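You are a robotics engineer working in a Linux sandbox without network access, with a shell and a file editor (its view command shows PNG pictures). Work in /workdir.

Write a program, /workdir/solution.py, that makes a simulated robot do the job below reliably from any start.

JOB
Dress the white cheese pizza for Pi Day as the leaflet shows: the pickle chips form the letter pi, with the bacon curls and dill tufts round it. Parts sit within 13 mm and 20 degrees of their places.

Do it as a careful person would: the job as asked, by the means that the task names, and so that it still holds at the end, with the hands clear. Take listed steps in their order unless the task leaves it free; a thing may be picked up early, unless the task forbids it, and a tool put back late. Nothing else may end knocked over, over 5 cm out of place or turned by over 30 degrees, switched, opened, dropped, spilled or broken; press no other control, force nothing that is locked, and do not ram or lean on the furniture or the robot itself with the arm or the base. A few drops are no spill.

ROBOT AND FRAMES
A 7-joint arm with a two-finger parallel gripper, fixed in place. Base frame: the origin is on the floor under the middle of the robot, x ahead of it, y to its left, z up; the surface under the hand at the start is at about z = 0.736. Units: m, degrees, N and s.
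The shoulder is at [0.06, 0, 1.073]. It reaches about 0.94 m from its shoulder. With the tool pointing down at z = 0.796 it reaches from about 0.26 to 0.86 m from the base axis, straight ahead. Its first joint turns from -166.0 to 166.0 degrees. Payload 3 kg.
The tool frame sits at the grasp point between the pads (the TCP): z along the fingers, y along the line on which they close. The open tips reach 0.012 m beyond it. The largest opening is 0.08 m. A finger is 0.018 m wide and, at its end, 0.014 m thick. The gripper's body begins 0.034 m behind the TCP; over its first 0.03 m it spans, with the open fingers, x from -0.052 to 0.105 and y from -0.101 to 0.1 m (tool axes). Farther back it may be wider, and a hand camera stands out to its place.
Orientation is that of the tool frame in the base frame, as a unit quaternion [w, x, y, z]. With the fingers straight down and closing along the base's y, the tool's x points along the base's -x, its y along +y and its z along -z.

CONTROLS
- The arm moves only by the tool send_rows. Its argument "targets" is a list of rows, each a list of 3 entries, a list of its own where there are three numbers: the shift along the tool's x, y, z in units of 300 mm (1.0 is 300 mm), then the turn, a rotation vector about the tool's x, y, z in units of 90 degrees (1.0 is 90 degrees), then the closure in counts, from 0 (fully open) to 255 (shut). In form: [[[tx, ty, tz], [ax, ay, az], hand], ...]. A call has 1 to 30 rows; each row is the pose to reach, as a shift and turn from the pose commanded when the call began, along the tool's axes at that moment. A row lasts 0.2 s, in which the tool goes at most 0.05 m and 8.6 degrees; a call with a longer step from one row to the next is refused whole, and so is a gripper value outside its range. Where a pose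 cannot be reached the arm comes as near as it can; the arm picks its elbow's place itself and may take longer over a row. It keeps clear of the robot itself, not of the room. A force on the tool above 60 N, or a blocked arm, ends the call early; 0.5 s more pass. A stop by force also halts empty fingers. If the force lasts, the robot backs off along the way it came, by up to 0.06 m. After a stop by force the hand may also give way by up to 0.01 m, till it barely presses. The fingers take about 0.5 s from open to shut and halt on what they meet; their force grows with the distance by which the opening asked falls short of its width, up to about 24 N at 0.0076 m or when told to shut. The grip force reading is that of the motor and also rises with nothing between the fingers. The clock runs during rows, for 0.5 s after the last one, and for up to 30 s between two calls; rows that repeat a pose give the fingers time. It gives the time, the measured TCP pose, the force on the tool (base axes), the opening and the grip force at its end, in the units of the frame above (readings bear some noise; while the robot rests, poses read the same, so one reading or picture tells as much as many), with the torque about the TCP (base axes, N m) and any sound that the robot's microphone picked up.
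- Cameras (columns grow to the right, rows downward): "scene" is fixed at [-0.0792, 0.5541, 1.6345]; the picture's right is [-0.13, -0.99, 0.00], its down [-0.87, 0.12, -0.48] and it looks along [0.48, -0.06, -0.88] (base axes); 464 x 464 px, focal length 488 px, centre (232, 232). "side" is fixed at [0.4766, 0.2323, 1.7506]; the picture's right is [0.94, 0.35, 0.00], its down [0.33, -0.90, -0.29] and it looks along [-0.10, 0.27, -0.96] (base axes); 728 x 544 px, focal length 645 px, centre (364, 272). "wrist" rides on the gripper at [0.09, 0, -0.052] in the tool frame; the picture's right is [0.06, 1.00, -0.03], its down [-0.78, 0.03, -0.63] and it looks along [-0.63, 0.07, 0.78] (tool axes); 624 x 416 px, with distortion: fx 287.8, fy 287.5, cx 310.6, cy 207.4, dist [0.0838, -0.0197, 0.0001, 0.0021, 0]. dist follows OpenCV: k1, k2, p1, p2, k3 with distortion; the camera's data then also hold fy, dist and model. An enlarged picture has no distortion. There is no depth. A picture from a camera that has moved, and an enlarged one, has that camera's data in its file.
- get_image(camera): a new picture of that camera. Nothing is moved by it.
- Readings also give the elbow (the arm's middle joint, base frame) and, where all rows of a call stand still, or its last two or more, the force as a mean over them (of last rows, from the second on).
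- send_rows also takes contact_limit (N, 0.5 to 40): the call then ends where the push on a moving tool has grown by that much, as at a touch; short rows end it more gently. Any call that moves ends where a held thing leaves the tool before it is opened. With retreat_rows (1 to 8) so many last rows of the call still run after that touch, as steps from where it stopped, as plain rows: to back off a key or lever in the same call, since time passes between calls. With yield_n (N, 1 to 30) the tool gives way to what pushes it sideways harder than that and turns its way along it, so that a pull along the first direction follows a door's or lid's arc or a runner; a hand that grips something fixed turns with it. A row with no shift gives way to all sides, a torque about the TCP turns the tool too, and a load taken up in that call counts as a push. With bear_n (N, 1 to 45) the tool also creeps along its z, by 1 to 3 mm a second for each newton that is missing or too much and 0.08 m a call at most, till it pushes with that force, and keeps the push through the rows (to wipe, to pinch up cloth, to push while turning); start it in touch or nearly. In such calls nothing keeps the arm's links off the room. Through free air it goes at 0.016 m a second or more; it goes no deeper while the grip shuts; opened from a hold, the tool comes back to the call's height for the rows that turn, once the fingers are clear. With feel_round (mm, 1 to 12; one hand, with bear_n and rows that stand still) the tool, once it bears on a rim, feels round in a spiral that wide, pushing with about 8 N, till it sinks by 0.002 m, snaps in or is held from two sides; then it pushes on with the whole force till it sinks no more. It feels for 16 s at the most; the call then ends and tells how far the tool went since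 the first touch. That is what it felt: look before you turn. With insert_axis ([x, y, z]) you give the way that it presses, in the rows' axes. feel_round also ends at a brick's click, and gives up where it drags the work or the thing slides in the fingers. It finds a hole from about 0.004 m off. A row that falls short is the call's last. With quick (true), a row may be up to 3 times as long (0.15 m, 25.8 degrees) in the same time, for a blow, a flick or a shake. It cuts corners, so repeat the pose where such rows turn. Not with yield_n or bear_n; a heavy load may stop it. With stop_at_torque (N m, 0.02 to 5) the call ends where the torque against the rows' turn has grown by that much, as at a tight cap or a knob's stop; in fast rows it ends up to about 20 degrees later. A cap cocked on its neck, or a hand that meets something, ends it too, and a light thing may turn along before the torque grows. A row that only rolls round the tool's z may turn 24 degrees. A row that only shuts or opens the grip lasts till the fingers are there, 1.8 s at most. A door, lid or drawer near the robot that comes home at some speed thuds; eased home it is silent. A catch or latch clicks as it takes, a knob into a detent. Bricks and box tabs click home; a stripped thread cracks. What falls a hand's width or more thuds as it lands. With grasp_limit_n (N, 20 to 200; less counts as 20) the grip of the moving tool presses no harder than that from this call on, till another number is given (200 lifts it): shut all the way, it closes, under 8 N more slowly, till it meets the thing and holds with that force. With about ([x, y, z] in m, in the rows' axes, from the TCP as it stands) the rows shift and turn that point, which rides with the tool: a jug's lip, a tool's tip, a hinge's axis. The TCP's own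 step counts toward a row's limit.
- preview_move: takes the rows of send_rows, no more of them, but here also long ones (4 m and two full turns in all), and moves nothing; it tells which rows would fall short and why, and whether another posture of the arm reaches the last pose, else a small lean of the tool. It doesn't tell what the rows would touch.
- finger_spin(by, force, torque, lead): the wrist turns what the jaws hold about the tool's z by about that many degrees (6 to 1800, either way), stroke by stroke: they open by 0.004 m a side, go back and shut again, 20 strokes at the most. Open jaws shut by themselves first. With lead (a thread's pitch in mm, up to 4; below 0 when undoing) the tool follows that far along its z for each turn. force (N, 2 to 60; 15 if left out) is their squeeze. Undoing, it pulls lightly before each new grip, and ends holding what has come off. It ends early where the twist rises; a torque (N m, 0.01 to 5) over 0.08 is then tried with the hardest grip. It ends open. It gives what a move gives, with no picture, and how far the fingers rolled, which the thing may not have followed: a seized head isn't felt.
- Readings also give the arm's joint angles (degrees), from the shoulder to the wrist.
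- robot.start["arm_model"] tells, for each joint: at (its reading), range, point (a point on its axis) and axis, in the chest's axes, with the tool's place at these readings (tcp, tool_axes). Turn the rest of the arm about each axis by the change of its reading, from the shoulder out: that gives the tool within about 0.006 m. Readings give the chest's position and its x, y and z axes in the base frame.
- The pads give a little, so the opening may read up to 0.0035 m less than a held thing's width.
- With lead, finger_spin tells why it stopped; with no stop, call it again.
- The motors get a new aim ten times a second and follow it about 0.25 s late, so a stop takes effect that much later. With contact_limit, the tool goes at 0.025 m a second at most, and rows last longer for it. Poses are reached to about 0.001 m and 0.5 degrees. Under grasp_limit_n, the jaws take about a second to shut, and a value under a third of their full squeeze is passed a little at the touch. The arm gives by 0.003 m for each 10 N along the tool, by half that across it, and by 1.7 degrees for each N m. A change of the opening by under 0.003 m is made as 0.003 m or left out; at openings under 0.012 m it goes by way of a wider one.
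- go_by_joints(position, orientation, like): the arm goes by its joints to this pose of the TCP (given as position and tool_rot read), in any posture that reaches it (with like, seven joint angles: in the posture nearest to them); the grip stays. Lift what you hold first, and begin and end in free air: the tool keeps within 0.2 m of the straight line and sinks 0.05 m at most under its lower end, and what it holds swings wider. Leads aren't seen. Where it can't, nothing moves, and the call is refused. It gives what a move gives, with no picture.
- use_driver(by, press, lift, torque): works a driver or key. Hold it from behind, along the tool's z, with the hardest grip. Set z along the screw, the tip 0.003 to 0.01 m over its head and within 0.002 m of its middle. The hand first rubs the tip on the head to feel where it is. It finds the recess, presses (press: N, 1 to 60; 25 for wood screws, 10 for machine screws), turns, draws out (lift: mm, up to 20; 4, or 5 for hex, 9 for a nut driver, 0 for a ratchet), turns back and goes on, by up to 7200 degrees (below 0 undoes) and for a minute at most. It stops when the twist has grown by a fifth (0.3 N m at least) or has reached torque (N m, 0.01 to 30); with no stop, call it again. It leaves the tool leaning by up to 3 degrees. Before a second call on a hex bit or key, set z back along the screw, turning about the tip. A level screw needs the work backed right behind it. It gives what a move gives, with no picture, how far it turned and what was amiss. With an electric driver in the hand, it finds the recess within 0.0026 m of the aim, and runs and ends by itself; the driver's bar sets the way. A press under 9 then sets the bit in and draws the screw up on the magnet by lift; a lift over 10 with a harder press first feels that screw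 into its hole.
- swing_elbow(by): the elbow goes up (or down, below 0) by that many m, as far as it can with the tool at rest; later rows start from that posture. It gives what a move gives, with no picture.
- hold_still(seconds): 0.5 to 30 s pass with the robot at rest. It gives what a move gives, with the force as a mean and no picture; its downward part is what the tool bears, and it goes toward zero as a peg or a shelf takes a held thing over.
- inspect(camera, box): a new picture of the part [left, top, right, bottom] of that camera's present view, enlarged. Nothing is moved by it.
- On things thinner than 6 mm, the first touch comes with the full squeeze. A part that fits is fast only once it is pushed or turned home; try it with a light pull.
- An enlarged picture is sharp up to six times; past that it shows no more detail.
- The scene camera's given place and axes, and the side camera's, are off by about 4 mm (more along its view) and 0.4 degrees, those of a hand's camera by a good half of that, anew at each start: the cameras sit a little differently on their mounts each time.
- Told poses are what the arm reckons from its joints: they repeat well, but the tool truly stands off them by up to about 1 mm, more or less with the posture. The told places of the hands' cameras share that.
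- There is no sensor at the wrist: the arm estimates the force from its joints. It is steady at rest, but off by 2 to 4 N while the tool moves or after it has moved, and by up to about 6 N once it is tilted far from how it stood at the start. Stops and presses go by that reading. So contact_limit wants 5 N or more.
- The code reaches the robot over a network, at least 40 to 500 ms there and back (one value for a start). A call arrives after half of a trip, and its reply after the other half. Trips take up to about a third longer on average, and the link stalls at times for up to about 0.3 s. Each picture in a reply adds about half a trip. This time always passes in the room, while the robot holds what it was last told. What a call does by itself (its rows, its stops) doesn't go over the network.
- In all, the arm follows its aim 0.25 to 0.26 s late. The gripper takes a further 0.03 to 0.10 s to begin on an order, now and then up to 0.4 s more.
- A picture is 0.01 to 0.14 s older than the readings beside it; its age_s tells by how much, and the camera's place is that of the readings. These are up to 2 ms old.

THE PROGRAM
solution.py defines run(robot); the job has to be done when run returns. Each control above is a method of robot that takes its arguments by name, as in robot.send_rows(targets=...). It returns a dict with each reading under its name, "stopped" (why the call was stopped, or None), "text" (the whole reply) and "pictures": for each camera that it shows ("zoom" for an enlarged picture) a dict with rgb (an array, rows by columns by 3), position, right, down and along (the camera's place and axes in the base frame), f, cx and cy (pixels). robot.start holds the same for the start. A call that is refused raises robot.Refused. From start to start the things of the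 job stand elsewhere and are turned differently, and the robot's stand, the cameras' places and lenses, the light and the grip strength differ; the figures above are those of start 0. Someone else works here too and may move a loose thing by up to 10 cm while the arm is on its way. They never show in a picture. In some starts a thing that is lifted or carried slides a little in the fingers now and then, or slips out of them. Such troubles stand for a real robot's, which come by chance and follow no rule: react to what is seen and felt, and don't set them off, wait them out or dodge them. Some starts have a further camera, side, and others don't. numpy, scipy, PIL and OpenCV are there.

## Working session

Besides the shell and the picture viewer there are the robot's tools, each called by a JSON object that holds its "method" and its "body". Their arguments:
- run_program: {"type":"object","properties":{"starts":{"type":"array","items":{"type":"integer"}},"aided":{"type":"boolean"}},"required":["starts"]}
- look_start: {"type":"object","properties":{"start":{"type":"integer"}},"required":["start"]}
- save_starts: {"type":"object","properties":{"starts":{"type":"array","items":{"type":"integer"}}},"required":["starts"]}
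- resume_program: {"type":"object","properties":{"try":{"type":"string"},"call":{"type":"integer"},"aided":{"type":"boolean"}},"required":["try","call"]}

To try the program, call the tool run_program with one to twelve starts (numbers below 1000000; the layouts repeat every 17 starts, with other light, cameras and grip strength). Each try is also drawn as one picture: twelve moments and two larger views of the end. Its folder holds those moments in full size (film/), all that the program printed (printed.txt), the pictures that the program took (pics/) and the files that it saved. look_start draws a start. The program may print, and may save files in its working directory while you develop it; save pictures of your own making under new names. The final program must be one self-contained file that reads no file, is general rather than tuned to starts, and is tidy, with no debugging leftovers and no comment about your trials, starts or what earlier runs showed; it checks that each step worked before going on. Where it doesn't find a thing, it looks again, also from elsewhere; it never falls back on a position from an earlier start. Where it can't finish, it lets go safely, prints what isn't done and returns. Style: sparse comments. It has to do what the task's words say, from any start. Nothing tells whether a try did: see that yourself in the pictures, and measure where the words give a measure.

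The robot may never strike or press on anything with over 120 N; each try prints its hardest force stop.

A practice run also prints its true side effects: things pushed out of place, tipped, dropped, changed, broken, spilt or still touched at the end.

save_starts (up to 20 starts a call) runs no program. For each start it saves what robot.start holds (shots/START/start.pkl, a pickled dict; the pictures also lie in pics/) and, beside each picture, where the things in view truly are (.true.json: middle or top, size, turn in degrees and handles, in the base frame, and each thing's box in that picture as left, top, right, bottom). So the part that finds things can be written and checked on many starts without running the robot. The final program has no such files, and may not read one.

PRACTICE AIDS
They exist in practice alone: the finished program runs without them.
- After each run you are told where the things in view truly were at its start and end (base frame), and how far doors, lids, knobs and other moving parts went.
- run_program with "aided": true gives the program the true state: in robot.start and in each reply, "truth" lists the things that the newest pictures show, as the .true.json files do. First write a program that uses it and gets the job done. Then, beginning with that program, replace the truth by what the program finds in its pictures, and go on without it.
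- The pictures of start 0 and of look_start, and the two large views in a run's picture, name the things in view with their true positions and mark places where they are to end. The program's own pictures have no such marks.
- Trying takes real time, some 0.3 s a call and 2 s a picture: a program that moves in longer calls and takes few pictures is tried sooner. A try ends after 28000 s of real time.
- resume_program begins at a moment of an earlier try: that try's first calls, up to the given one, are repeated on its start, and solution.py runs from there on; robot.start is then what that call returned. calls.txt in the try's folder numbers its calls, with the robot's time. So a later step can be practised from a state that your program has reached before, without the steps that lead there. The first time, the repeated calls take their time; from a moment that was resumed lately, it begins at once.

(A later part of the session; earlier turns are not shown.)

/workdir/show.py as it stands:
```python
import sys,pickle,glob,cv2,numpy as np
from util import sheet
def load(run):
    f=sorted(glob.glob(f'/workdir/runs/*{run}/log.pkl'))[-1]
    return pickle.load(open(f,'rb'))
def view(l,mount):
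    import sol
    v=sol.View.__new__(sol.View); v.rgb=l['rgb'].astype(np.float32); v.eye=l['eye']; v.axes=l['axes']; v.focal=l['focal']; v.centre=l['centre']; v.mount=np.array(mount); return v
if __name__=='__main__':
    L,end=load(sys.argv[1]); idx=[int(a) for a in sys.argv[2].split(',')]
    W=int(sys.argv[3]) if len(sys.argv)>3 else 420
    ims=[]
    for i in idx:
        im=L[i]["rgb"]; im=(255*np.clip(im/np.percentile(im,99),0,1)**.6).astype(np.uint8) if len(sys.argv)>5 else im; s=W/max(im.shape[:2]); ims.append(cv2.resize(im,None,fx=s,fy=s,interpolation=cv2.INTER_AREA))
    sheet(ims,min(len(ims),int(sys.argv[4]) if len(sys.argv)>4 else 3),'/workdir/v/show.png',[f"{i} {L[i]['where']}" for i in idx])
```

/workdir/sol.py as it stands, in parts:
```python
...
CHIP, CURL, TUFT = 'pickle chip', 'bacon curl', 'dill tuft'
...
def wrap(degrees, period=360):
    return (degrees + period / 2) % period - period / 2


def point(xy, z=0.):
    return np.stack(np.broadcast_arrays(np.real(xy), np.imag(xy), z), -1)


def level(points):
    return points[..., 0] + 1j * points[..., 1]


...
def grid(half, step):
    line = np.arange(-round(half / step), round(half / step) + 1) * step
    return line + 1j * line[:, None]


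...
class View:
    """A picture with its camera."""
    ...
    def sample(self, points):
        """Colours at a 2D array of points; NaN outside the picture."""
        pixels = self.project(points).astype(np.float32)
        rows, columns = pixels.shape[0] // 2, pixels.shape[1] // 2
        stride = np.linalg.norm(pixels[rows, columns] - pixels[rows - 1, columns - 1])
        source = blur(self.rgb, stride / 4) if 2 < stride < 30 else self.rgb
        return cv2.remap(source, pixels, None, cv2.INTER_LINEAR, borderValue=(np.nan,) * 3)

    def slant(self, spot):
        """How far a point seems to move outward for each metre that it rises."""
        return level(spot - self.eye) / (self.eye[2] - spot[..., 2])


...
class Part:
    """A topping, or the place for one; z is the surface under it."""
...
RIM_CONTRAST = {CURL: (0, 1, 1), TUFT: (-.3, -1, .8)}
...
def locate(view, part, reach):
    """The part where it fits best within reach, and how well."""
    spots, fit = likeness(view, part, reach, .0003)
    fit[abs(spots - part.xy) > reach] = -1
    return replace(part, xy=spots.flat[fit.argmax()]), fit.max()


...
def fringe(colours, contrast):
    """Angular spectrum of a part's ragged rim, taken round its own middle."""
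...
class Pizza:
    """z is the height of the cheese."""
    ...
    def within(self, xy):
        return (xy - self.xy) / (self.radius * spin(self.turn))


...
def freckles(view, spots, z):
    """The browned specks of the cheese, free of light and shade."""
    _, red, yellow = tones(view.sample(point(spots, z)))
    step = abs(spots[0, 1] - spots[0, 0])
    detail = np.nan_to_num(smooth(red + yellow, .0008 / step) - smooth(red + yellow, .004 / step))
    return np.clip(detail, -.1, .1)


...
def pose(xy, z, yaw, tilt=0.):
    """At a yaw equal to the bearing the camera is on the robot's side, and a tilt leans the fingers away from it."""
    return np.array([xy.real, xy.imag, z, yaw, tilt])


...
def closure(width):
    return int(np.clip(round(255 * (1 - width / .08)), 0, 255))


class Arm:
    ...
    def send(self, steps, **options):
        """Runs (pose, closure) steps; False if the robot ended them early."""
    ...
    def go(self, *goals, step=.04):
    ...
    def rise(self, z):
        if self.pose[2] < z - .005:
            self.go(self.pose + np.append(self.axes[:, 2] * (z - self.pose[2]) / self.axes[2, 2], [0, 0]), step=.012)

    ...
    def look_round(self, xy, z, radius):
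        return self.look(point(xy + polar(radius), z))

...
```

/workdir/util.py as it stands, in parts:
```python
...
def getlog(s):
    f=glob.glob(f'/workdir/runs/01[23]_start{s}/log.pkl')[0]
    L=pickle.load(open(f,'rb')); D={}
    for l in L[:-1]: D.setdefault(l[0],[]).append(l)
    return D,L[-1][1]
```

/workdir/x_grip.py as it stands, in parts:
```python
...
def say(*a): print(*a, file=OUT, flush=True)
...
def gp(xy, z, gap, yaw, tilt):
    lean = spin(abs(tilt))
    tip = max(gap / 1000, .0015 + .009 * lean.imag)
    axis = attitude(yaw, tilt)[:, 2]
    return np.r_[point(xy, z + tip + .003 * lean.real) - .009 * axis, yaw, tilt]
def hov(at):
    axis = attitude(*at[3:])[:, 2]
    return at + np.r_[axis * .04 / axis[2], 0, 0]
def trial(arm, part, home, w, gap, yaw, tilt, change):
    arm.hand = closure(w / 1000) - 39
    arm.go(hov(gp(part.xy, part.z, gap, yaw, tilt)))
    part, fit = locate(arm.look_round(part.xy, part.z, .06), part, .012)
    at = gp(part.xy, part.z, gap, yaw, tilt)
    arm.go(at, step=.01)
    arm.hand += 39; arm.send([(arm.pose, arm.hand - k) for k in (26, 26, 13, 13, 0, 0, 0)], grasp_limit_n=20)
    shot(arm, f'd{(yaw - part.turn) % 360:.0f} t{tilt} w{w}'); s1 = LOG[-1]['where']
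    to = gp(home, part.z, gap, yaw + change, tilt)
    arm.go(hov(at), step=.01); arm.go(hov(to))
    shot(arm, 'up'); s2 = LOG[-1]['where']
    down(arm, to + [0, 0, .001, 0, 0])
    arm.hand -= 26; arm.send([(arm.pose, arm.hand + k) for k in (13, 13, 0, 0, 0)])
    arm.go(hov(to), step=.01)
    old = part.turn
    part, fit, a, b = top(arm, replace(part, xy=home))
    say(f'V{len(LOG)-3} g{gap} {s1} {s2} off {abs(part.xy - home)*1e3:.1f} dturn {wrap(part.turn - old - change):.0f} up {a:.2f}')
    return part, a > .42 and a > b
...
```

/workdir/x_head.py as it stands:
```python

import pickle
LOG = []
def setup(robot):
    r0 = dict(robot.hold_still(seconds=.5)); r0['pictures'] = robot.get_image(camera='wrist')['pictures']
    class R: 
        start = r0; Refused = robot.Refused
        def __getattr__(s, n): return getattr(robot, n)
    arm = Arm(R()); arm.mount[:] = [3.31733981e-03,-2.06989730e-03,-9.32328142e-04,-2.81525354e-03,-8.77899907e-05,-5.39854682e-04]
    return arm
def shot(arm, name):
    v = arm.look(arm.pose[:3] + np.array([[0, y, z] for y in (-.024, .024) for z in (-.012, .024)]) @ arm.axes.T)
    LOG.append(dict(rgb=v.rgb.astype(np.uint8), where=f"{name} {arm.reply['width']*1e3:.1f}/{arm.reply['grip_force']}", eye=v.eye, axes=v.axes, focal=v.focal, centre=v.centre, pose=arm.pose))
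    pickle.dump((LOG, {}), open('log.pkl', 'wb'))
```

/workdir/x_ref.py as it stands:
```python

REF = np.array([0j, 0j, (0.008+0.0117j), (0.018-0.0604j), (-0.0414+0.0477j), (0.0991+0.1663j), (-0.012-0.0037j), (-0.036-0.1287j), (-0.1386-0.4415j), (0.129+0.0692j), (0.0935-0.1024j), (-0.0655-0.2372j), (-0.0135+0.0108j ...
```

```bash
cd /workdir && python - <<'E'
s=open('x_grip.py').read()
s=s[:s.index("def trial(")]+'''
def tr(robot, xy):
    T = robot.inspect(camera='wrist', box=[300, 200, 340, 240])['truth']
    return min(T, key=lambda t: abs(complex(*t['centre'][:2]) - xy))
def run(robot):
    arm = setup(robot)
    for kind, home, r, trials in ((CHIP, .238+.563j, .0137, CH), (CURL, .622+.308j, .0112, CU)):
        part = Part(kind, home, .74155, r)
        arm.rise(.85); arm.go(pose(home, .85, 60))
        for w, gap, d in trials:
            t0 = tr(robot, home)
            yaw = 70 + wrap(t0['yaw'] + d - 70, 180)
            arm.hand = closure(w / 1000) - 39
            arm.go(hov(gp(part.xy, part.z, gap, yaw, 0)))
            part, fit = locate(arm.look_round(part.xy, part.z, .06), part, .012)
            at = pose(part.xy, part.z + .012 + gap / 1000, yaw)
            arm.go(at, step=.01)
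            arm.hand += 39; arm.send([(arm.pose, arm.hand)] * 3, grasp_limit_n=20)
            s1 = f"{arm.reply['width']*1e3:.1f}/{arm.reply['grip_force']}"
            to = pose(home, at[2], yaw + 20)
            arm.go(hov(at), step=.01); arm.go(hov(to))
            shot(arm, f'd{d} w{w}'); t1 = tr(robot, home)
            arm.go(to + [0, 0, .001, 0, 0], step=.006)
            arm.hand -= 26; arm.send([(arm.pose, arm.hand)] * 3)
            arm.go(hov(to), step=.01)
            t2 = tr(robot, home)
            say(f"V{len(LOG)-1} g{gap} {LOG[-1]['where']} ({s1}) tilt {t1['tilt']} dz {(t1['centre'][2]-t0['centre'][2]-.04)*1e3:.0f} off {abs(complex(*t2['centre'][:2]) - home)*1e3:.0f} dt {wrap(t2['yaw'] - t0['yaw'] - 20):.0f} {t2['tilt'] or ''}")
'''
open('x_grip2.py','w').write(s)
E
(cat sol.py x_head.py x_ref.py x_grip2.py; echo "CH=[(w,g,d) for g in (1.5,.4) for w in (25.1,24.2,23.2) for d in (0,35,70,105,140)]; CU=[(w,g,d) for w,g in ((21.3,1.5),(20.7,4)) for d in range(0,180,23)]") > solution.py; sed -n 40,46p runs/017_start33/calls.txt; sed -n 1,14p runs/017_start33/trace.txt | cut -c1-150
```

```text
40 80.2 s send_rows
41 80.5 s inspect
42 80.7 s inspect
43 80.9 s inspect
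44 86.2 s send_rows
45 86.4 s inspect
46 88.3 s send_rows
    #1 find_pizza w80.0/80.0 f0.1 F[ 0.  2. -0.] q[ 47 -34   1 133   1  73  -1]  
  find_pizza  -> <pizza 0.5100,0.5150 z0.7650 R0.1400 t0.0>
  measure_pizza  -> V4 <pizza 0.5012,0.5147 z0.7650 R0.1480 t353.0>
  survey  -> None parts [13, 3, 3] unknown 19 boards 2 mount [0. 0. 0. 0. 0. 0.]
    #27 touch w4.0/4.7 f0.1 F[0. 1. 2.] q[ 53  70  36  65 -42  57 -74] ODD ["stopped in row 5: the force on the tool changed by as much as was asked; 
    #29 touch w4.0/4.7 f0.7 F[ 1. -1.  0.] q[ 54  70  36  65 -42  57 -74] ODD ["stopped in row 10: the force on the tool changed by as much as was ask
  touch  0.2409+0.7329j 0.7478 -> 0.7415
  measure_cheese  -> None <pizza 0.5012,0.5147 z0.7627 R0.1480 t353.0>
  measure_pizza  -> V16 <pizza 0.4997,0.5112 z0.7627 R0.1486 t353.0>
    #39 stand_back w80.0/80.0 f0.1 F[-1.  0. -1.] q[ 48 -32   1 129   1  75   0]  
  survey  -> None parts [13, 3, 3] unknown 7 boards 2 mount [ 0.0033 -0.0021 -0.0009 -0.0028 -0.0001 -0.0005]
> carry  <chip 0.2379,0.5626 z0.7416 t154> <chip 0.4733,0.5591 z0.7627 t353> (0.113 97.456 116.456 0) @80s
    locate[pick] V20 fit 0.74 off -0.6+0.9j
    #47 set_hand w25.5/25.1 f2.6 F[ 1. -0.  1.] q[ 64  38   8 116 -11  26 -18]  
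```

{"method": "resume_program", "body": {"try": "017_start33", "call": 45, "aided": true}}

```text
start 33: the program ran to its end; ended at 815 s after 609 calls; force stops 0; side effects: none; picture: runs/030_start33/film.png
truly, at the start (base frame, m): pickle chip middle [0.238, 0.563, 0.745], turned -24.0 degrees; pickle chip middle [0.189, 0.588, 0.745], turned -72.0 degrees; pickle chip middle [0.144, 0.614, 0.745], turned 168.0 degrees; pickle chip middle [0.101, 0.641, 0.745], turned -126.0 degrees; pickle chip middle [0.264, 0.61, 0.745], turned 113.0 degrees; pickle chip middle [0.219, 0.634, 0.745], turned -32.0 degrees; pickle chip middle [0.172, 0.66, 0.745], turned -10.0 degrees; pickle chip middle [0.126, 0.69, 0.745], turned 173.0 degrees; pickle chip middle [0.292, 0.656, 0.745], turned -128.0 degrees; pickle chip middle [0.246, 0.682, 0.745], turned 157.0 degrees; pickle chip middle [0.198, 0.706, 0.745], turned -29.0 degrees; pickle chip middle [0.152, 0.734, 0.745], turned -93.0 degrees; pickle chip middle [0.318, 0.701, 0.745], turned -156.0 degrees; bacon curl middle [0.622, 0.307, 0.748], turned 3.0 degrees; bacon curl middle [0.659, 0.348, 0.748], turned -53.0 degrees; bacon curl middle [0.731, 0.418, 0.748], turned 8.0 degrees
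truly, at the end (base frame, m): pickle chip middle [0.24, 0.563, 0.745], turned -142.0 degrees; pickle chip middle [0.189, 0.588, 0.745], turned -72.0 degrees; pickle chip middle [0.144, 0.614, 0.745], turned 168.0 degrees; pickle chip middle [0.101, 0.641, 0.745], turned -125.0 degrees; pickle chip middle [0.264, 0.611, 0.745], turned 113.0 degrees; pickle chip middle [0.219, 0.635, 0.745], turned -32.0 degrees; pickle chip middle [0.172, 0.66, 0.745], turned -10.0 degrees; pickle chip middle [0.126, 0.69, 0.745], turned 173.0 degrees; pickle chip middle [0.292, 0.657, 0.745], turned -128.0 degrees; pickle chip middle [0.246, 0.683, 0.745], turned 157.0 degrees; pickle chip middle [0.198, 0.707, 0.745], turned -29.0 degrees; pickle chip middle [0.152, 0.734, 0.745], turned -93.0 degrees; pickle chip middle [0.318, 0.701, 0.745], turned -156.0 degrees; bacon curl middle [0.621, 0.307, 0.748], turned -31.0 degrees; bacon curl middle [0.66, 0.348, 0.748], turned -53.0 degrees; bacon curl middle [0.731, 0.418, 0.748], turned 8.0 degrees
```

```bash
cd /workdir && cat runs/030_start33/trace.txt
```

```text
V0 g1.5 d0 w25.1 25.0/1.3 (25.0/0.5) tilt 1 dz 3 off 2 dt 0 
V1 g1.5 d35 w25.1 25.5/2.4 (25.5/2.9) tilt 6 dz 3 off 2 dt 0 
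V2 g1.5 d70 w25.1 23.9/5.5 (24.8/8.7) tilt 25 dz 4 off 2 dt 3 
V3 g1.5 d105 w25.1 26.4/7.1 (26.4/7.2) tilt 0 dz 0 off 0 dt 1 
V4 g1.5 d140 w25.1 25.5/0.6 (25.5/0.3) tilt 2 dz 2 off 1 dt 0 
V5 g1.5 d0 w24.2 24.9/3.1 (24.9/2.5) tilt 3 dz 3 off 1 dt 0 
V6 g1.5 d35 w24.2 24.6/3.4 (24.6/3.2) tilt 8 dz 6 off 2 dt -1 
V7 g1.5 d70 w24.2 24.2/2.4 (22.3/6.6) tilt 11 dz 4 off 2 dt -7 
V8 g1.5 d105 w24.2 24.6/1.7 (24.6/2.2) tilt 2 dz 4 off 1 dt 0 
V9 g1.5 d140 w24.2 24.8/4.5 (24.8/18.5) tilt 1 dz 3 off 2 dt -1 
V10 g1.5 d0 w23.2 23.1/1.8 (23.1/1.1) tilt 1 dz 8 off 1 dt 1 
V11 g1.5 d35 w23.2 24.6/6.3 (24.6/6.8) tilt 12 dz 6 off 2 dt 0 
V12 g1.5 d70 w23.2 25.0/5.9 (25.0/6.1) tilt 1 dz 3 off 1 dt 2 
V13 g1.5 d105 w23.2 24.5/6.7 (24.5/6.8) tilt 3 dz 4 off 1 dt -1 
V14 g1.5 d140 w23.2 24.8/6.2 (24.9/6.7) tilt 5 dz 3 off 1 dt 0 
V15 g0.4 d0 w25.1 24.9/1.3 (24.9/0.6) tilt 8 dz 3 off 1 dt 0 
V16 g0.4 d35 w25.1 25.6/3.2 (25.6/2.9) tilt 2 dz 3 off 2 dt 1 
V17 g0.4 d70 w25.1 24.9/6.1 (24.9/5.9) tilt 2 dz 3 off 1 dt 1 
V18 g0.4 d105 w25.1 26.4/6.3 (26.4/7.2) tilt 0 dz 0 off 0 dt 0 
V19 g0.4 d140 w25.1 24.4/39.8 (24.4/39.6) tilt 2 dz 4 off 1 dt 0 
V20 g0.4 d0 w24.2 24.8/2.7 (24.8/2.6) tilt 8 dz 3 off 2 dt 0 
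V21 g0.4 d35 w24.2 24.5/3.6 (24.5/3.6) tilt 18 dz 5 off 4 dt -1 
V22 g0.4 d70 w24.2 23.1/5.0 (24.9/13.4) tilt 33 dz 6 off 2 dt 3 
V23 g0.4 d105 w24.2 24.6/1.9 (24.6/2.0) tilt 1 dz 2 off 1 dt 0 
V24 g0.4 d140 w24.2 24.2/43.5 (24.2/43.0) tilt 4 dz 3 off 1 dt -1 
V25 g0.4 d0 w23.2 23.6/1.1 (23.6/1.7) tilt 1 dz 7 off 1 dt 0 
V26 g0.4 d35 w23.2 24.5/7.2 (24.5/7.4) tilt 23 dz 6 off 1 dt 1 
V27 g0.4 d70 w23.2 24.9/6.7 (24.9/6.5) tilt 2 dz 3 off 1 dt 2 
V28 g0.4 d105 w23.2 23.9/5.4 (23.9/4.6) tilt 16 dz 5 off 1 dt -1 
V29 g0.4 d140 w23.2 24.8/8.1 (24.8/8.3) tilt 7 dz 3 off 2 dt 0 
V30 g1.5 d0 w21.3 22.2/5.3 (22.0/18.8) tilt 0 dz 0 off 1 dt 0 
V31 g1.5 d23 w21.3 22.1/4.0 (22.1/4.5) tilt 1 dz -1 off 2 dt 0 
V32 g1.5 d46 w21.3 22.0/4.3 (22.0/3.4) tilt 1 dz 0 off 2 dt 1 
V33 g1.5 d69 w21.3 19.7/36.6 (21.5/38.8) tilt 1 dz -2 off 2 dt -1 
V34 g1.5 d92 w21.3 20.0/38.1 (21.1/41.5) tilt 0 dz 0 off 1 dt 0 
V35 g1.5 d115 w21.3 19.8/36.3 (19.8/37.3) tilt 0 dz 0 off 1 dt 4 
V36 g1.5 d138 w21.3 19.9/37.4 (20.0/38.0) tilt 1 dz -1 off 3 dt 1 
V37 g1.5 d161 w21.3 19.6/37.1 (19.9/38.0) tilt 0 dz 0 off 1 dt -1 
V38 g4 d0 w20.7 21.7/4.3 (21.7/4.7) tilt 1 dz -1 off 0 dt -1 
V39 g4 d23 w20.7 21.6/4.6 (21.6/4.6) tilt 0 dz 0 off 0 dt 1 
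V40 g4 d46 w20.7 21.3/3.4 (21.3/3.3) tilt 0 dz 0 off 0 dt 0 
V41 g4 d69 w20.7 21.5/4.7 (21.5/4.3) tilt 0 dz -1 off 0 dt 0 
V42 g4 d92 w20.7 19.5/38.1 (20.8/41.8) tilt 0 dz -1 off 1 dt 0 
V43 g4 d115 w20.7 21.5/4.7 (21.5/4.8) tilt 0 dz -1 off 1 dt 1 
V44 g4 d138 w20.7 21.3/4.3 (21.3/3.9) tilt 0 dz -1 off 1 dt 1 
V45 g4 d161 w20.7 19.2/37.6 (19.5/38.5) tilt 0 dz 0 off 1 dt 0 
```

```bash
cd /workdir && sed -i 's/arm.hand = closure(w \/ 1000) - 39/arm.hand = closure(.037)/; s/arm.hand += 39; /arm.hand = closure(w \/ 1000); /; s/arm.hand -= 26; /arm.hand = closure(.0325); /; s/ ({s1})//' x_grip2.py && (cat sol.py x_head.py x_ref.py x_grip2.py; echo "CH=[(w,g,d) for g,w in ((3,25.7),(3,24.5),(4.3,25.7),(4.3,24.5),(1.5,26),(3,20),(1.5,20)) for d in (0,35,70,105,140,165)]; CU=[]") > solution.py
```

```text
(no output)
```

{"method": "resume_program", "body": {"try": "017_start33", "call": 45, "aided": true}}

```text
start 33: the program ran to its end; ended at 755 s after 556 calls; force stops 0; side effects: none; picture: runs/031_start33/film.png
truly, at the start (base frame, m): pickle chip middle [0.238, 0.563, 0.745], turned -24.0 degrees; pickle chip middle [0.189, 0.588, 0.745], turned -72.0 degrees; pickle chip middle [0.144, 0.614, 0.745], turned 168.0 degrees; pickle chip middle [0.101, 0.641, 0.745], turned -126.0 degrees; pickle chip middle [0.264, 0.61, 0.745], turned 113.0 degrees; pickle chip middle [0.219, 0.634, 0.745], turned -32.0 degrees; pickle chip middle [0.172, 0.66, 0.745], turned -10.0 degrees; pickle chip middle [0.126, 0.69, 0.745], turned 173.0 degrees; pickle chip middle [0.292, 0.656, 0.745], turned -128.0 degrees; pickle chip middle [0.246, 0.682, 0.745], turned 157.0 degrees; pickle chip middle [0.198, 0.706, 0.745], turned -29.0 degrees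; pickle chip middle [0.152, 0.734, 0.745], turned -93.0 degrees; pickle chip middle [0.318, 0.701, 0.745], turned -156.0 degrees; bacon curl middle [0.622, 0.307, 0.748], turned 3.0 degrees; bacon curl middle [0.659, 0.348, 0.748], turned -53.0 degrees; bacon curl middle [0.731, 0.418, 0.748], turned 8.0 degrees
truly, at the end (base frame, m): pickle chip middle [0.24, 0.562, 0.745], turned 64.0 degrees; pickle chip middle [0.189, 0.588, 0.745], turned -72.0 degrees; pickle chip middle [0.144, 0.614, 0.745], turned 168.0 degrees; pickle chip middle [0.101, 0.641, 0.745], turned -125.0 degrees; pickle chip middle [0.264, 0.611, 0.745], turned 113.0 degrees; pickle chip middle [0.219, 0.635, 0.745], turned -32.0 degrees; pickle chip middle [0.172, 0.66, 0.745], turned -10.0 degrees; pickle chip middle [0.126, 0.69, 0.745], turned 173.0 degrees; pickle chip middle [0.292, 0.657, 0.745], turned -128.0 degrees; pickle chip middle [0.246, 0.683, 0.745], turned 157.0 degrees; pickle chip middle [0.198, 0.707, 0.745], turned -29.0 degrees; pickle chip middle [0.152, 0.734, 0.745], turned -93.0 degrees; pickle chip middle [0.318, 0.701, 0.745], turned -156.0 degrees; bacon curl middle [0.622, 0.307, 0.748], turned 3.0 degrees; bacon curl middle [0.659, 0.348, 0.748], turned -53.0 degrees; bacon curl middle [0.731, 0.418, 0.748], turned 8.0 degrees
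```

```bash
cd /workdir && cat runs/031_start33/trace.txt; python show.py 030_start33 0,2,3,10,22,26,30,38 235 8 g
```

```text
V0 g3 d0 w25.7 26.0/1.1 tilt 0 dz 2 off 2 dt 0 
V1 g3 d35 w25.7 26.0/0.1 tilt 3 dz 2 off 1 dt 0 
V2 g3 d70 w25.7 25.6/1.7 tilt 1 dz 2 off 1 dt -1 
V3 g3 d105 w25.7 26.5/4.3 tilt 0 dz 1 off 0 dt 0 
V4 g3 d140 w25.7 25.9/0.2 tilt 0 dz 1 off 0 dt 0 
V5 g3 d165 w25.7 26.5/2.6 tilt 0 dz 0 off 0 dt 0 
V6 g3 d0 w24.5 22.9/2.3 tilt 0 dz 8 off 1 dt 0 
V7 g3 d35 w24.5 24.6/2.2 tilt 12 dz 6 off 1 dt -2 
V8 g3 d70 w24.5 24.8/2.0 tilt 25 dz 5 off 4 dt -19 
V9 g3 d105 w24.5 26.4/7.4 tilt 1 dz 0 off 1 dt 0 
V10 g3 d140 w24.5 25.0/2.7 tilt 2 dz 2 off 2 dt -1 
V11 g3 d165 w24.5 24.5/1.3 tilt 3 dz 3 off 1 dt 0 
V12 g4.3 d0 w25.7 25.6/0.2 tilt 1 dz 3 off 1 dt 0 
V13 g4.3 d35 w25.7 25.7/0.8 tilt 0 dz 3 off 1 dt -1 
V14 g4.3 d70 w25.7 26.0/1.0 tilt 1 dz 3 off 1 dt 1 
V15 g4.3 d105 w25.7 25.7/1.6 tilt 2 dz 3 off 1 dt 0 
V16 g4.3 d140 w25.7 25.9/0.8 tilt 4 dz 2 off 1 dt 1 
V17 g4.3 d165 w25.7 26.5/3.1 tilt 1 dz 0 off 1 dt 0 
V18 g4.3 d0 w24.5 22.9/1.5 tilt 2 dz 8 off 3 dt 1 
V19 g4.3 d35 w24.5 24.5/9.8 tilt 14 dz 4 off 1 dt -1 
V20 g4.3 d70 w24.5 25.0/2.9 tilt 2 dz 4 off 0 dt 1 
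V21 g4.3 d105 w24.5 24.4/9.8 tilt 2 dz 3 off 1 dt -1 
V22 g4.3 d140 w24.5 25.0/2.7 tilt 1 dz 3 off 0 dt -1 
V23 g4.3 d165 w24.5 24.4/1.8 tilt 3 dz 3 off 0 dt 0 
V24 g1.5 d0 w26 24.9/3.7 tilt 1 dz 3 off 1 dt 0 
V25 g1.5 d35 w26 26.0/0.6 tilt 6 dz 3 off 1 dt -1 
V26 g1.5 d70 w26 26.2/1.7 tilt 0 dz 1 off 1 dt 1 
V27 g1.5 d105 w26 26.4/1.2 tilt 10 dz 3 off 2 dt 14 
V28 g1.5 d140 w26 24.8/4.8 tilt 4 dz 4 off 1 dt -1 
V29 g1.5 d165 w26 26.5/3.3 tilt 1 dz 0 off 1 dt 0 
V30 g3 d0 w20 19.8/1.7 tilt 5 dz 13 off 1 dt 0 
V31 g3 d35 w20 23.9/16.8 tilt 36 dz 5 off 5 dt -3 
V32 g3 d70 w20 20.1/6.4 tilt 22 dz 6 off 3 dt -17 
V33 g3 d105 w20 20.2/3.4 tilt 14 dz 8 off 0 dt 11 
V34 g3 d140 w20 24.8/17.8 tilt 1 dz 3 off 1 dt 0 
V35 g3 d165 w20 21.5/8.4 tilt 38 dz 7 off 2 dt 0 
V36 g1.5 d0 w20 19.4/1.9 tilt 2 dz 13 off 1 dt 0 
V37 g1.5 d35 w20 24.3/17.7 tilt 4 dz 5 off 1 dt -2 
V38 g1.5 d70 w20 20.5/5.2 tilt 8 dz 9 off 2 dt -16 
V39 g1.5 d105 w20 21.5/4.8 tilt 34 dz 6 off 3 dt 8 
V40 g1.5 d140 w20 24.8/18.1 tilt 2 dz 3 off 1 dt 0 
V41 g1.5 d165 w20 21.3/8.9 tilt 39 dz 8 off 2 dt -3 
```

View /workdir/v/show.png

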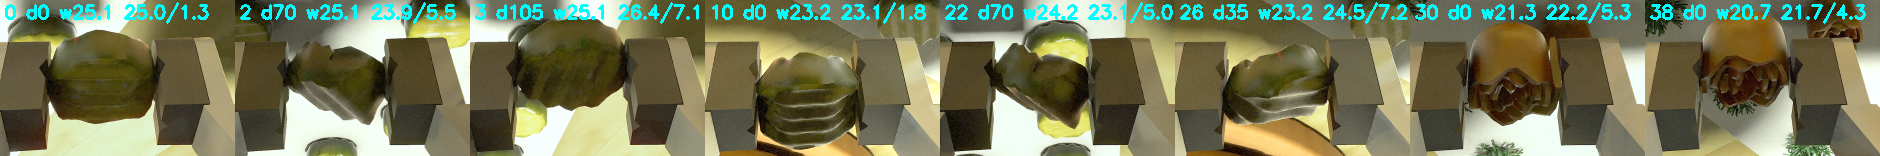

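```bash
cd /workdir && python show.py 022_start33 0,1,2,5,15,39 310 6 g; python - <<'E'
import pickle,sol,numpy as np
from sol import *
PL=pickle.load(open('plans.pkl','rb'))
exec(open('x_ref.py').read())
print([(int(wrap(np.fft.irfft(p.fringes[TUFT]*REF.conj(),360).argmax())),round(float(np.fft.irfft(p.fringes[TUFT]*REF.conj(),360).max()*180),2)) for p in PL.values()])
E
grep -l "turn_evidence\|fringe" t*.py; cat t9.py | head -40
```

```text
[(0, 0.99), (0, 0.99), (0, 0.99), (0, 0.98), (0, 0.98), (0, 0.99), (0, 0.99), (0, 0.99), (0, 0.98), (0, 0.99), (0, 0.98), (0, 0.99), (0, 0.98), (0, 0.98), (0, 0.98), (0, 0.99)]
t8.py
import util,time,pickle,numpy as np
from sol import *
M=pickle.load(open('mounts.pkl','rb'));PL=pickle.load(open('plans.pkl','rb'));ims=[]
rays=polar(.6,1.5,46)
def show(c):
    im=np.nan_to_num(c(rays));light=im[...,2]
    ground = ndimage.gaussian_filter1d(ndimage.median_filter(light[:, -10:].max(1), 21, mode='wrap'), 5, mode='wrap')
    a=np.vstack([np.sqrt(im/im.max()).transpose(1,0,2)*255,np.dstack([(light/ground[:,None]).T*255]*3)])
    return cv2.resize(a.astype(np.float32),(720,110))
for s in (18,23,31):
    D,info=util.getlog(s);t=info['truth'];zb=info['zb'];pl=PL[s];out=[]
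    R=t[0]['size'][0]/2/.094
    ims+=[show(pl.glyphs(k)[0]) for k in (CURL,TUFT)]
    for l in (D['down'][0],D['down'][-1]):
        v=View(l[1]);v.mount=M[s];X=l[4]
        tr=[x for x in t if np.allclose(x['centre'],X)]
        k=CURL if tr else TUFT
        r=np.mean([q.radius for q in pl.places if q.kind==k])*R
        p,q=locate(v,Part(k,complex(level(X)),zb,r),.02)
        ims.append(show(lambda g:v.sample(point(p.xy+p.radius*g*spin(tr[0]['yaw'] if tr else 0),zb+p.height*(.9 if tr else .5)))))
util.sheet(ims,2,'v/a.png')Traceback (most recent call last):
  File "/workdir/show.py", line 14, in <module>
    im=L[i]["rgb"]; im=(255*np.clip(im/np.percentile(im,99),0,1)**.6).astype(np.uint8) if len(sys.argv)>5 else im; s=W/max(im.shape[:2]); ims.append(cv2.resize(im,None,fx=s,fy=s,interpolation=cv2.INTER_AREA))
       ~^^^
IndexError: list index out of range
```

View /workdir/v/show.png

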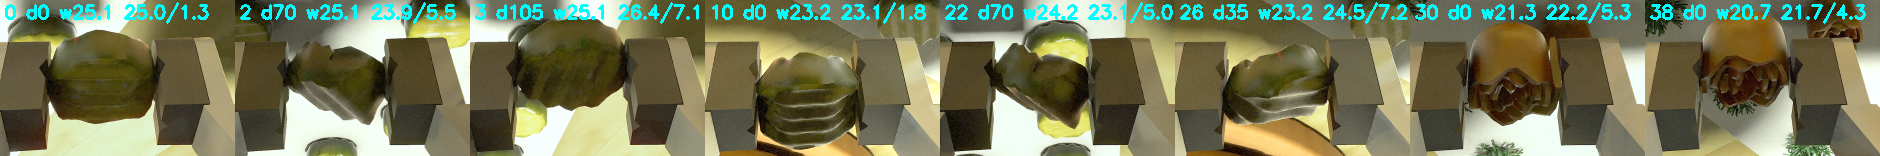

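```bash
cd /workdir && rm v/show.png; python show.py 022_start33 0,1,2,5 330 4 g; cat t8.py | head -30
```

```text
import util,time,pickle,numpy as np
from sol import *
M=pickle.load(open('mounts.pkl','rb'));PL=pickle.load(open('plans.pkl','rb'));ims=[]
for s in range(17,33):
    D,info=util.getlog(s);t=info['truth'];zb=info['zb'];pl=PL[s];out=[]
    R=t[0]['size'][0]/2/.094
    for l,h in zip(D['down'],D['hoverb']):
        v=View(l[1]);w=View(h[1]);v.mount=w.mount=M[s];X=l[4]
        tr=[x for x in t if np.allclose(x['centre'],X)]
        k=CURL if tr else TUFT
        r=np.mean([q.radius for q in pl.places if q.kind==k])*R
        p,q=locate(v,Part(k,complex(level(X)),zb,r),.02); p2,q2=locate(w,p,.01)
        e=pl.turn_evidence(k,lambda g:v.sample(point(p.xy+p.radius*g,zb+p.height*(.9 if tr else .5))))
        a=e.argmax();sec=e[abs(wrap(np.arange(360)-a))>15].max()
        d=(p2.xy-p.xy)/np.sign(w.slant(p.middle))*1e3
        out.append(f"{k[0]} {q:.2f}/{q2:.2f} d{d.real:.1f},{d.imag:.1f} c{e.max():.2f}/{sec:.2f}"+(f" y{wrap(a-tr[0]['yaw']):.0f} e{abs(p.xy-level(X))*1e3:.1f}" if tr else ''))
        if not tr:
            im=v.sample(point(p.xy+p.radius*grid(1.5,.02)*spin(a),zb+.006));ims.append(np.nan_to_num(np.sqrt(im/np.nanpercentile(im,98))*255)[::-1])
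    print(s,' | '.join(out))
util.sheet([PL[31].glyphs(TUFT)[0](grid(1.5,.02))[::-1]*1.5]+ims[:29],10,'v/a.png')
```

View /workdir/v/show.png

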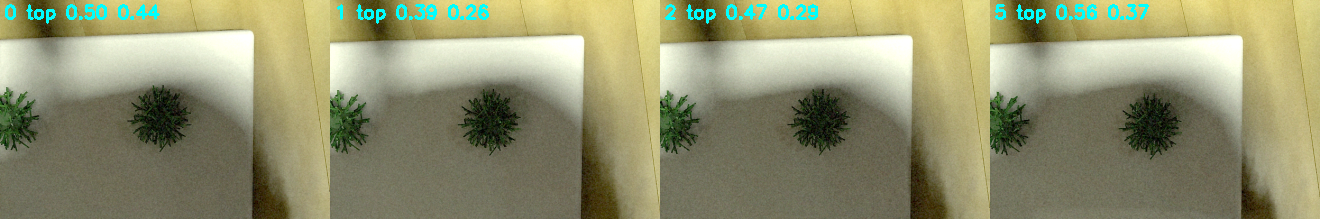

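```bash
cd /workdir && cat > t13.py <<'E'
import util,pickle,numpy as np,sol,inspect
from sol import *
from show import load,view
M=pickle.load(open('mounts.pkl','rb'));PL=pickle.load(open('plans.pkl','rb'))
S={CURL:[],TUFT:[],'bad':[],'flip':[]}
for s in range(17,33):
    D,info=util.getlog(s);t=info['truth'];zb=info['zb'];pl=PL[s]
    R=t[0]['size'][0]/2/.0921
    for l in D['down']:
        v=View(l[1]);v.mount=M[s];X=l[4]
        tr=[x for x in t if np.allclose(x['centre'],X)]
        k=CURL if tr else TUFT
        p,q=locate(v,Part(k,complex(level(X)),zb,(np.mean([q.radius for q in pl.places if q.kind==k])-.0042)*R),.02)
        if q>.5: S[k].append((v,p,pl,tr[0]['yaw'] if tr else None))
m=load('017_start33')[1]['mount']
for l in load('022_start33')[0][:6]: S['bad'].append((view(l,m),Part(**l['part']),PL[17],159))
for l in load('023_start33')[0][9:50:6]: S['flip'].append((view(l,m),Part(**l['part']),PL[17],None))
def test(keys):
  for k in keys:
    out=[]
    for v,p,pl,y in S[k]:
        f=sol.fringe(lambda g:v.sample(point(p.xy+p.radius*g,p.z+p.height*(.9 if p.kind==CURL else .5))),sol.RIM_CONTRAST[p.kind])
        e=np.fft.irfft(f*pl.fringes[p.kind].conj(),360)*180; b=np.fft.irfft(f*pl.fringes[p.kind],360)*180
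        a=e.argmax();sec=e[abs(wrap(np.arange(360)-a))>15].max()
        out.append(f"{e.max()*100:.0f}/{sec*100:.0f}/{b.max()*100:.0f}"+('X' if y is not None and abs(wrap(a-y))>8 else ''))
    print(k,*sorted(out))
if __name__=='__main__': test(S)
E
python t13.py
```

```text
bacon curl 43/25/41X 45/29/25 55/35/28 57/27/25 59/28/26 60/17/28 60/35/29 61/26/24 63/32/30 63/41/37 64/31/22 64/33/21 64/33/32 65/31/21 66/22/21 66/29/23 67/12/23 67/34/35 68/46/41 69/15/22 69/26/26 73/30/23 74/8/32 76/16/23 76/16/25 77/15/27 78/18/25 78/21/29 80/10/39 81/10/26 81/16/27 83/11/23 84/8/27 85/10/31 86/9/26 88/10/27
dill tuft 24/18/20 24/22/23 47/38/33 55/40/32 57/32/33 57/41/37 58/32/33 58/47/34 62/47/31 63/48/35 65/48/35 66/47/41 67/33/33 68/39/36 68/42/31 68/43/37 68/50/39 69/47/34 69/47/36 70/44/36 71/44/38 72/42/35 73/39/35 73/40/32 73/41/34 73/47/36 74/40/37 74/45/37 79/52/41
bad 38/34/27X 46/29/30X 50/41/44X 50/48/40 53/41/35 58/49/48
flip 32/32/71 32/32/71 33/33/69 33/33/71 37/36/71 38/32/70 38/33/71
```

```bash
cd /workdir && cat > t14.py <<'E'
import util,pickle,numpy as np,sol,inspect,sys
from sol import *
from show import load,view
L,end=load(sys.argv[1]); m=end['mount']; pz=Pizza(**end['pizza'])
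def parts(l): return [Part(t['name'],complex(*t['centre'][:2]),pz.z,t['size'][0]/2) for t in l['truth'] if abs(t['foot_top_z'][0]-pz.z)<.004]
for ref in (16,17):
    before=view(L[ref],m); out=[]
    for i,l in enumerate(L):
        if l['where']=='carry' and l['held'] and l['loc']['goal']['z']>.75:
            v=view(l,m); xy=l['loc']['goal']['xy']; step=.0008
            spots=xy+grid(.04,step); bare=abs(pz.within(spots))<.72
            for p in parts(l): bare&=abs(spots-p.xy-v.slant(p.middle)*p.height/2)>p.radius+.008
            far=xy+grid(.064,step)
            wide=freckles(before,far,pz.z)*(abs(pz.within(far))<.72)
            fit=cv2.matchTemplate(wide,freckles(v,spots,pz.z),cv2.TM_CCORR_NORMED,mask=bare.astype(np.float32))
            g=grid(.024,step); fit=np.nan_to_num(fit)
            out.append(f"{fit[abs(g)<.004].max():.2f}/{fit[abs(g)>.005].max():.2f}@{abs(g.flat[fit.argmax()])*1e3:.1f}")
    print(ref,*out)
E
python t14.py 017_start33
```

```text
16 0.55/0.35@2.3 0.48/0.30@2.5 0.50/0.22@1.6 0.68/0.26@1.1 0.64/0.38@1.8 0.59/0.40@2.9 0.65/0.40@2.4 0.47/0.31@2.5 0.59/0.33@1.6 0.50/0.34@1.8 0.40/0.26@0.8 0.43/0.32@2.9 0.64/0.42@1.8 0.41/0.23@0.8 0.56/0.33@2.5 0.73/0.33@1.1
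17 0.77/0.44@2.4 0.79/0.41@2.4 0.66/0.22@0.8 0.81/0.52@2.9 0.84/0.58@2.5 0.79/0.40@1.8 0.69/0.24@0.8 0.84/0.53@2.5 0.78/0.51@2.5 0.80/0.53@2.4 0.75/0.33@0.8 0.80/0.53@2.9 0.80/0.48@1.6 0.75/0.30@0.0 0.72/0.35@1.8 0.79/0.63@3.6
```

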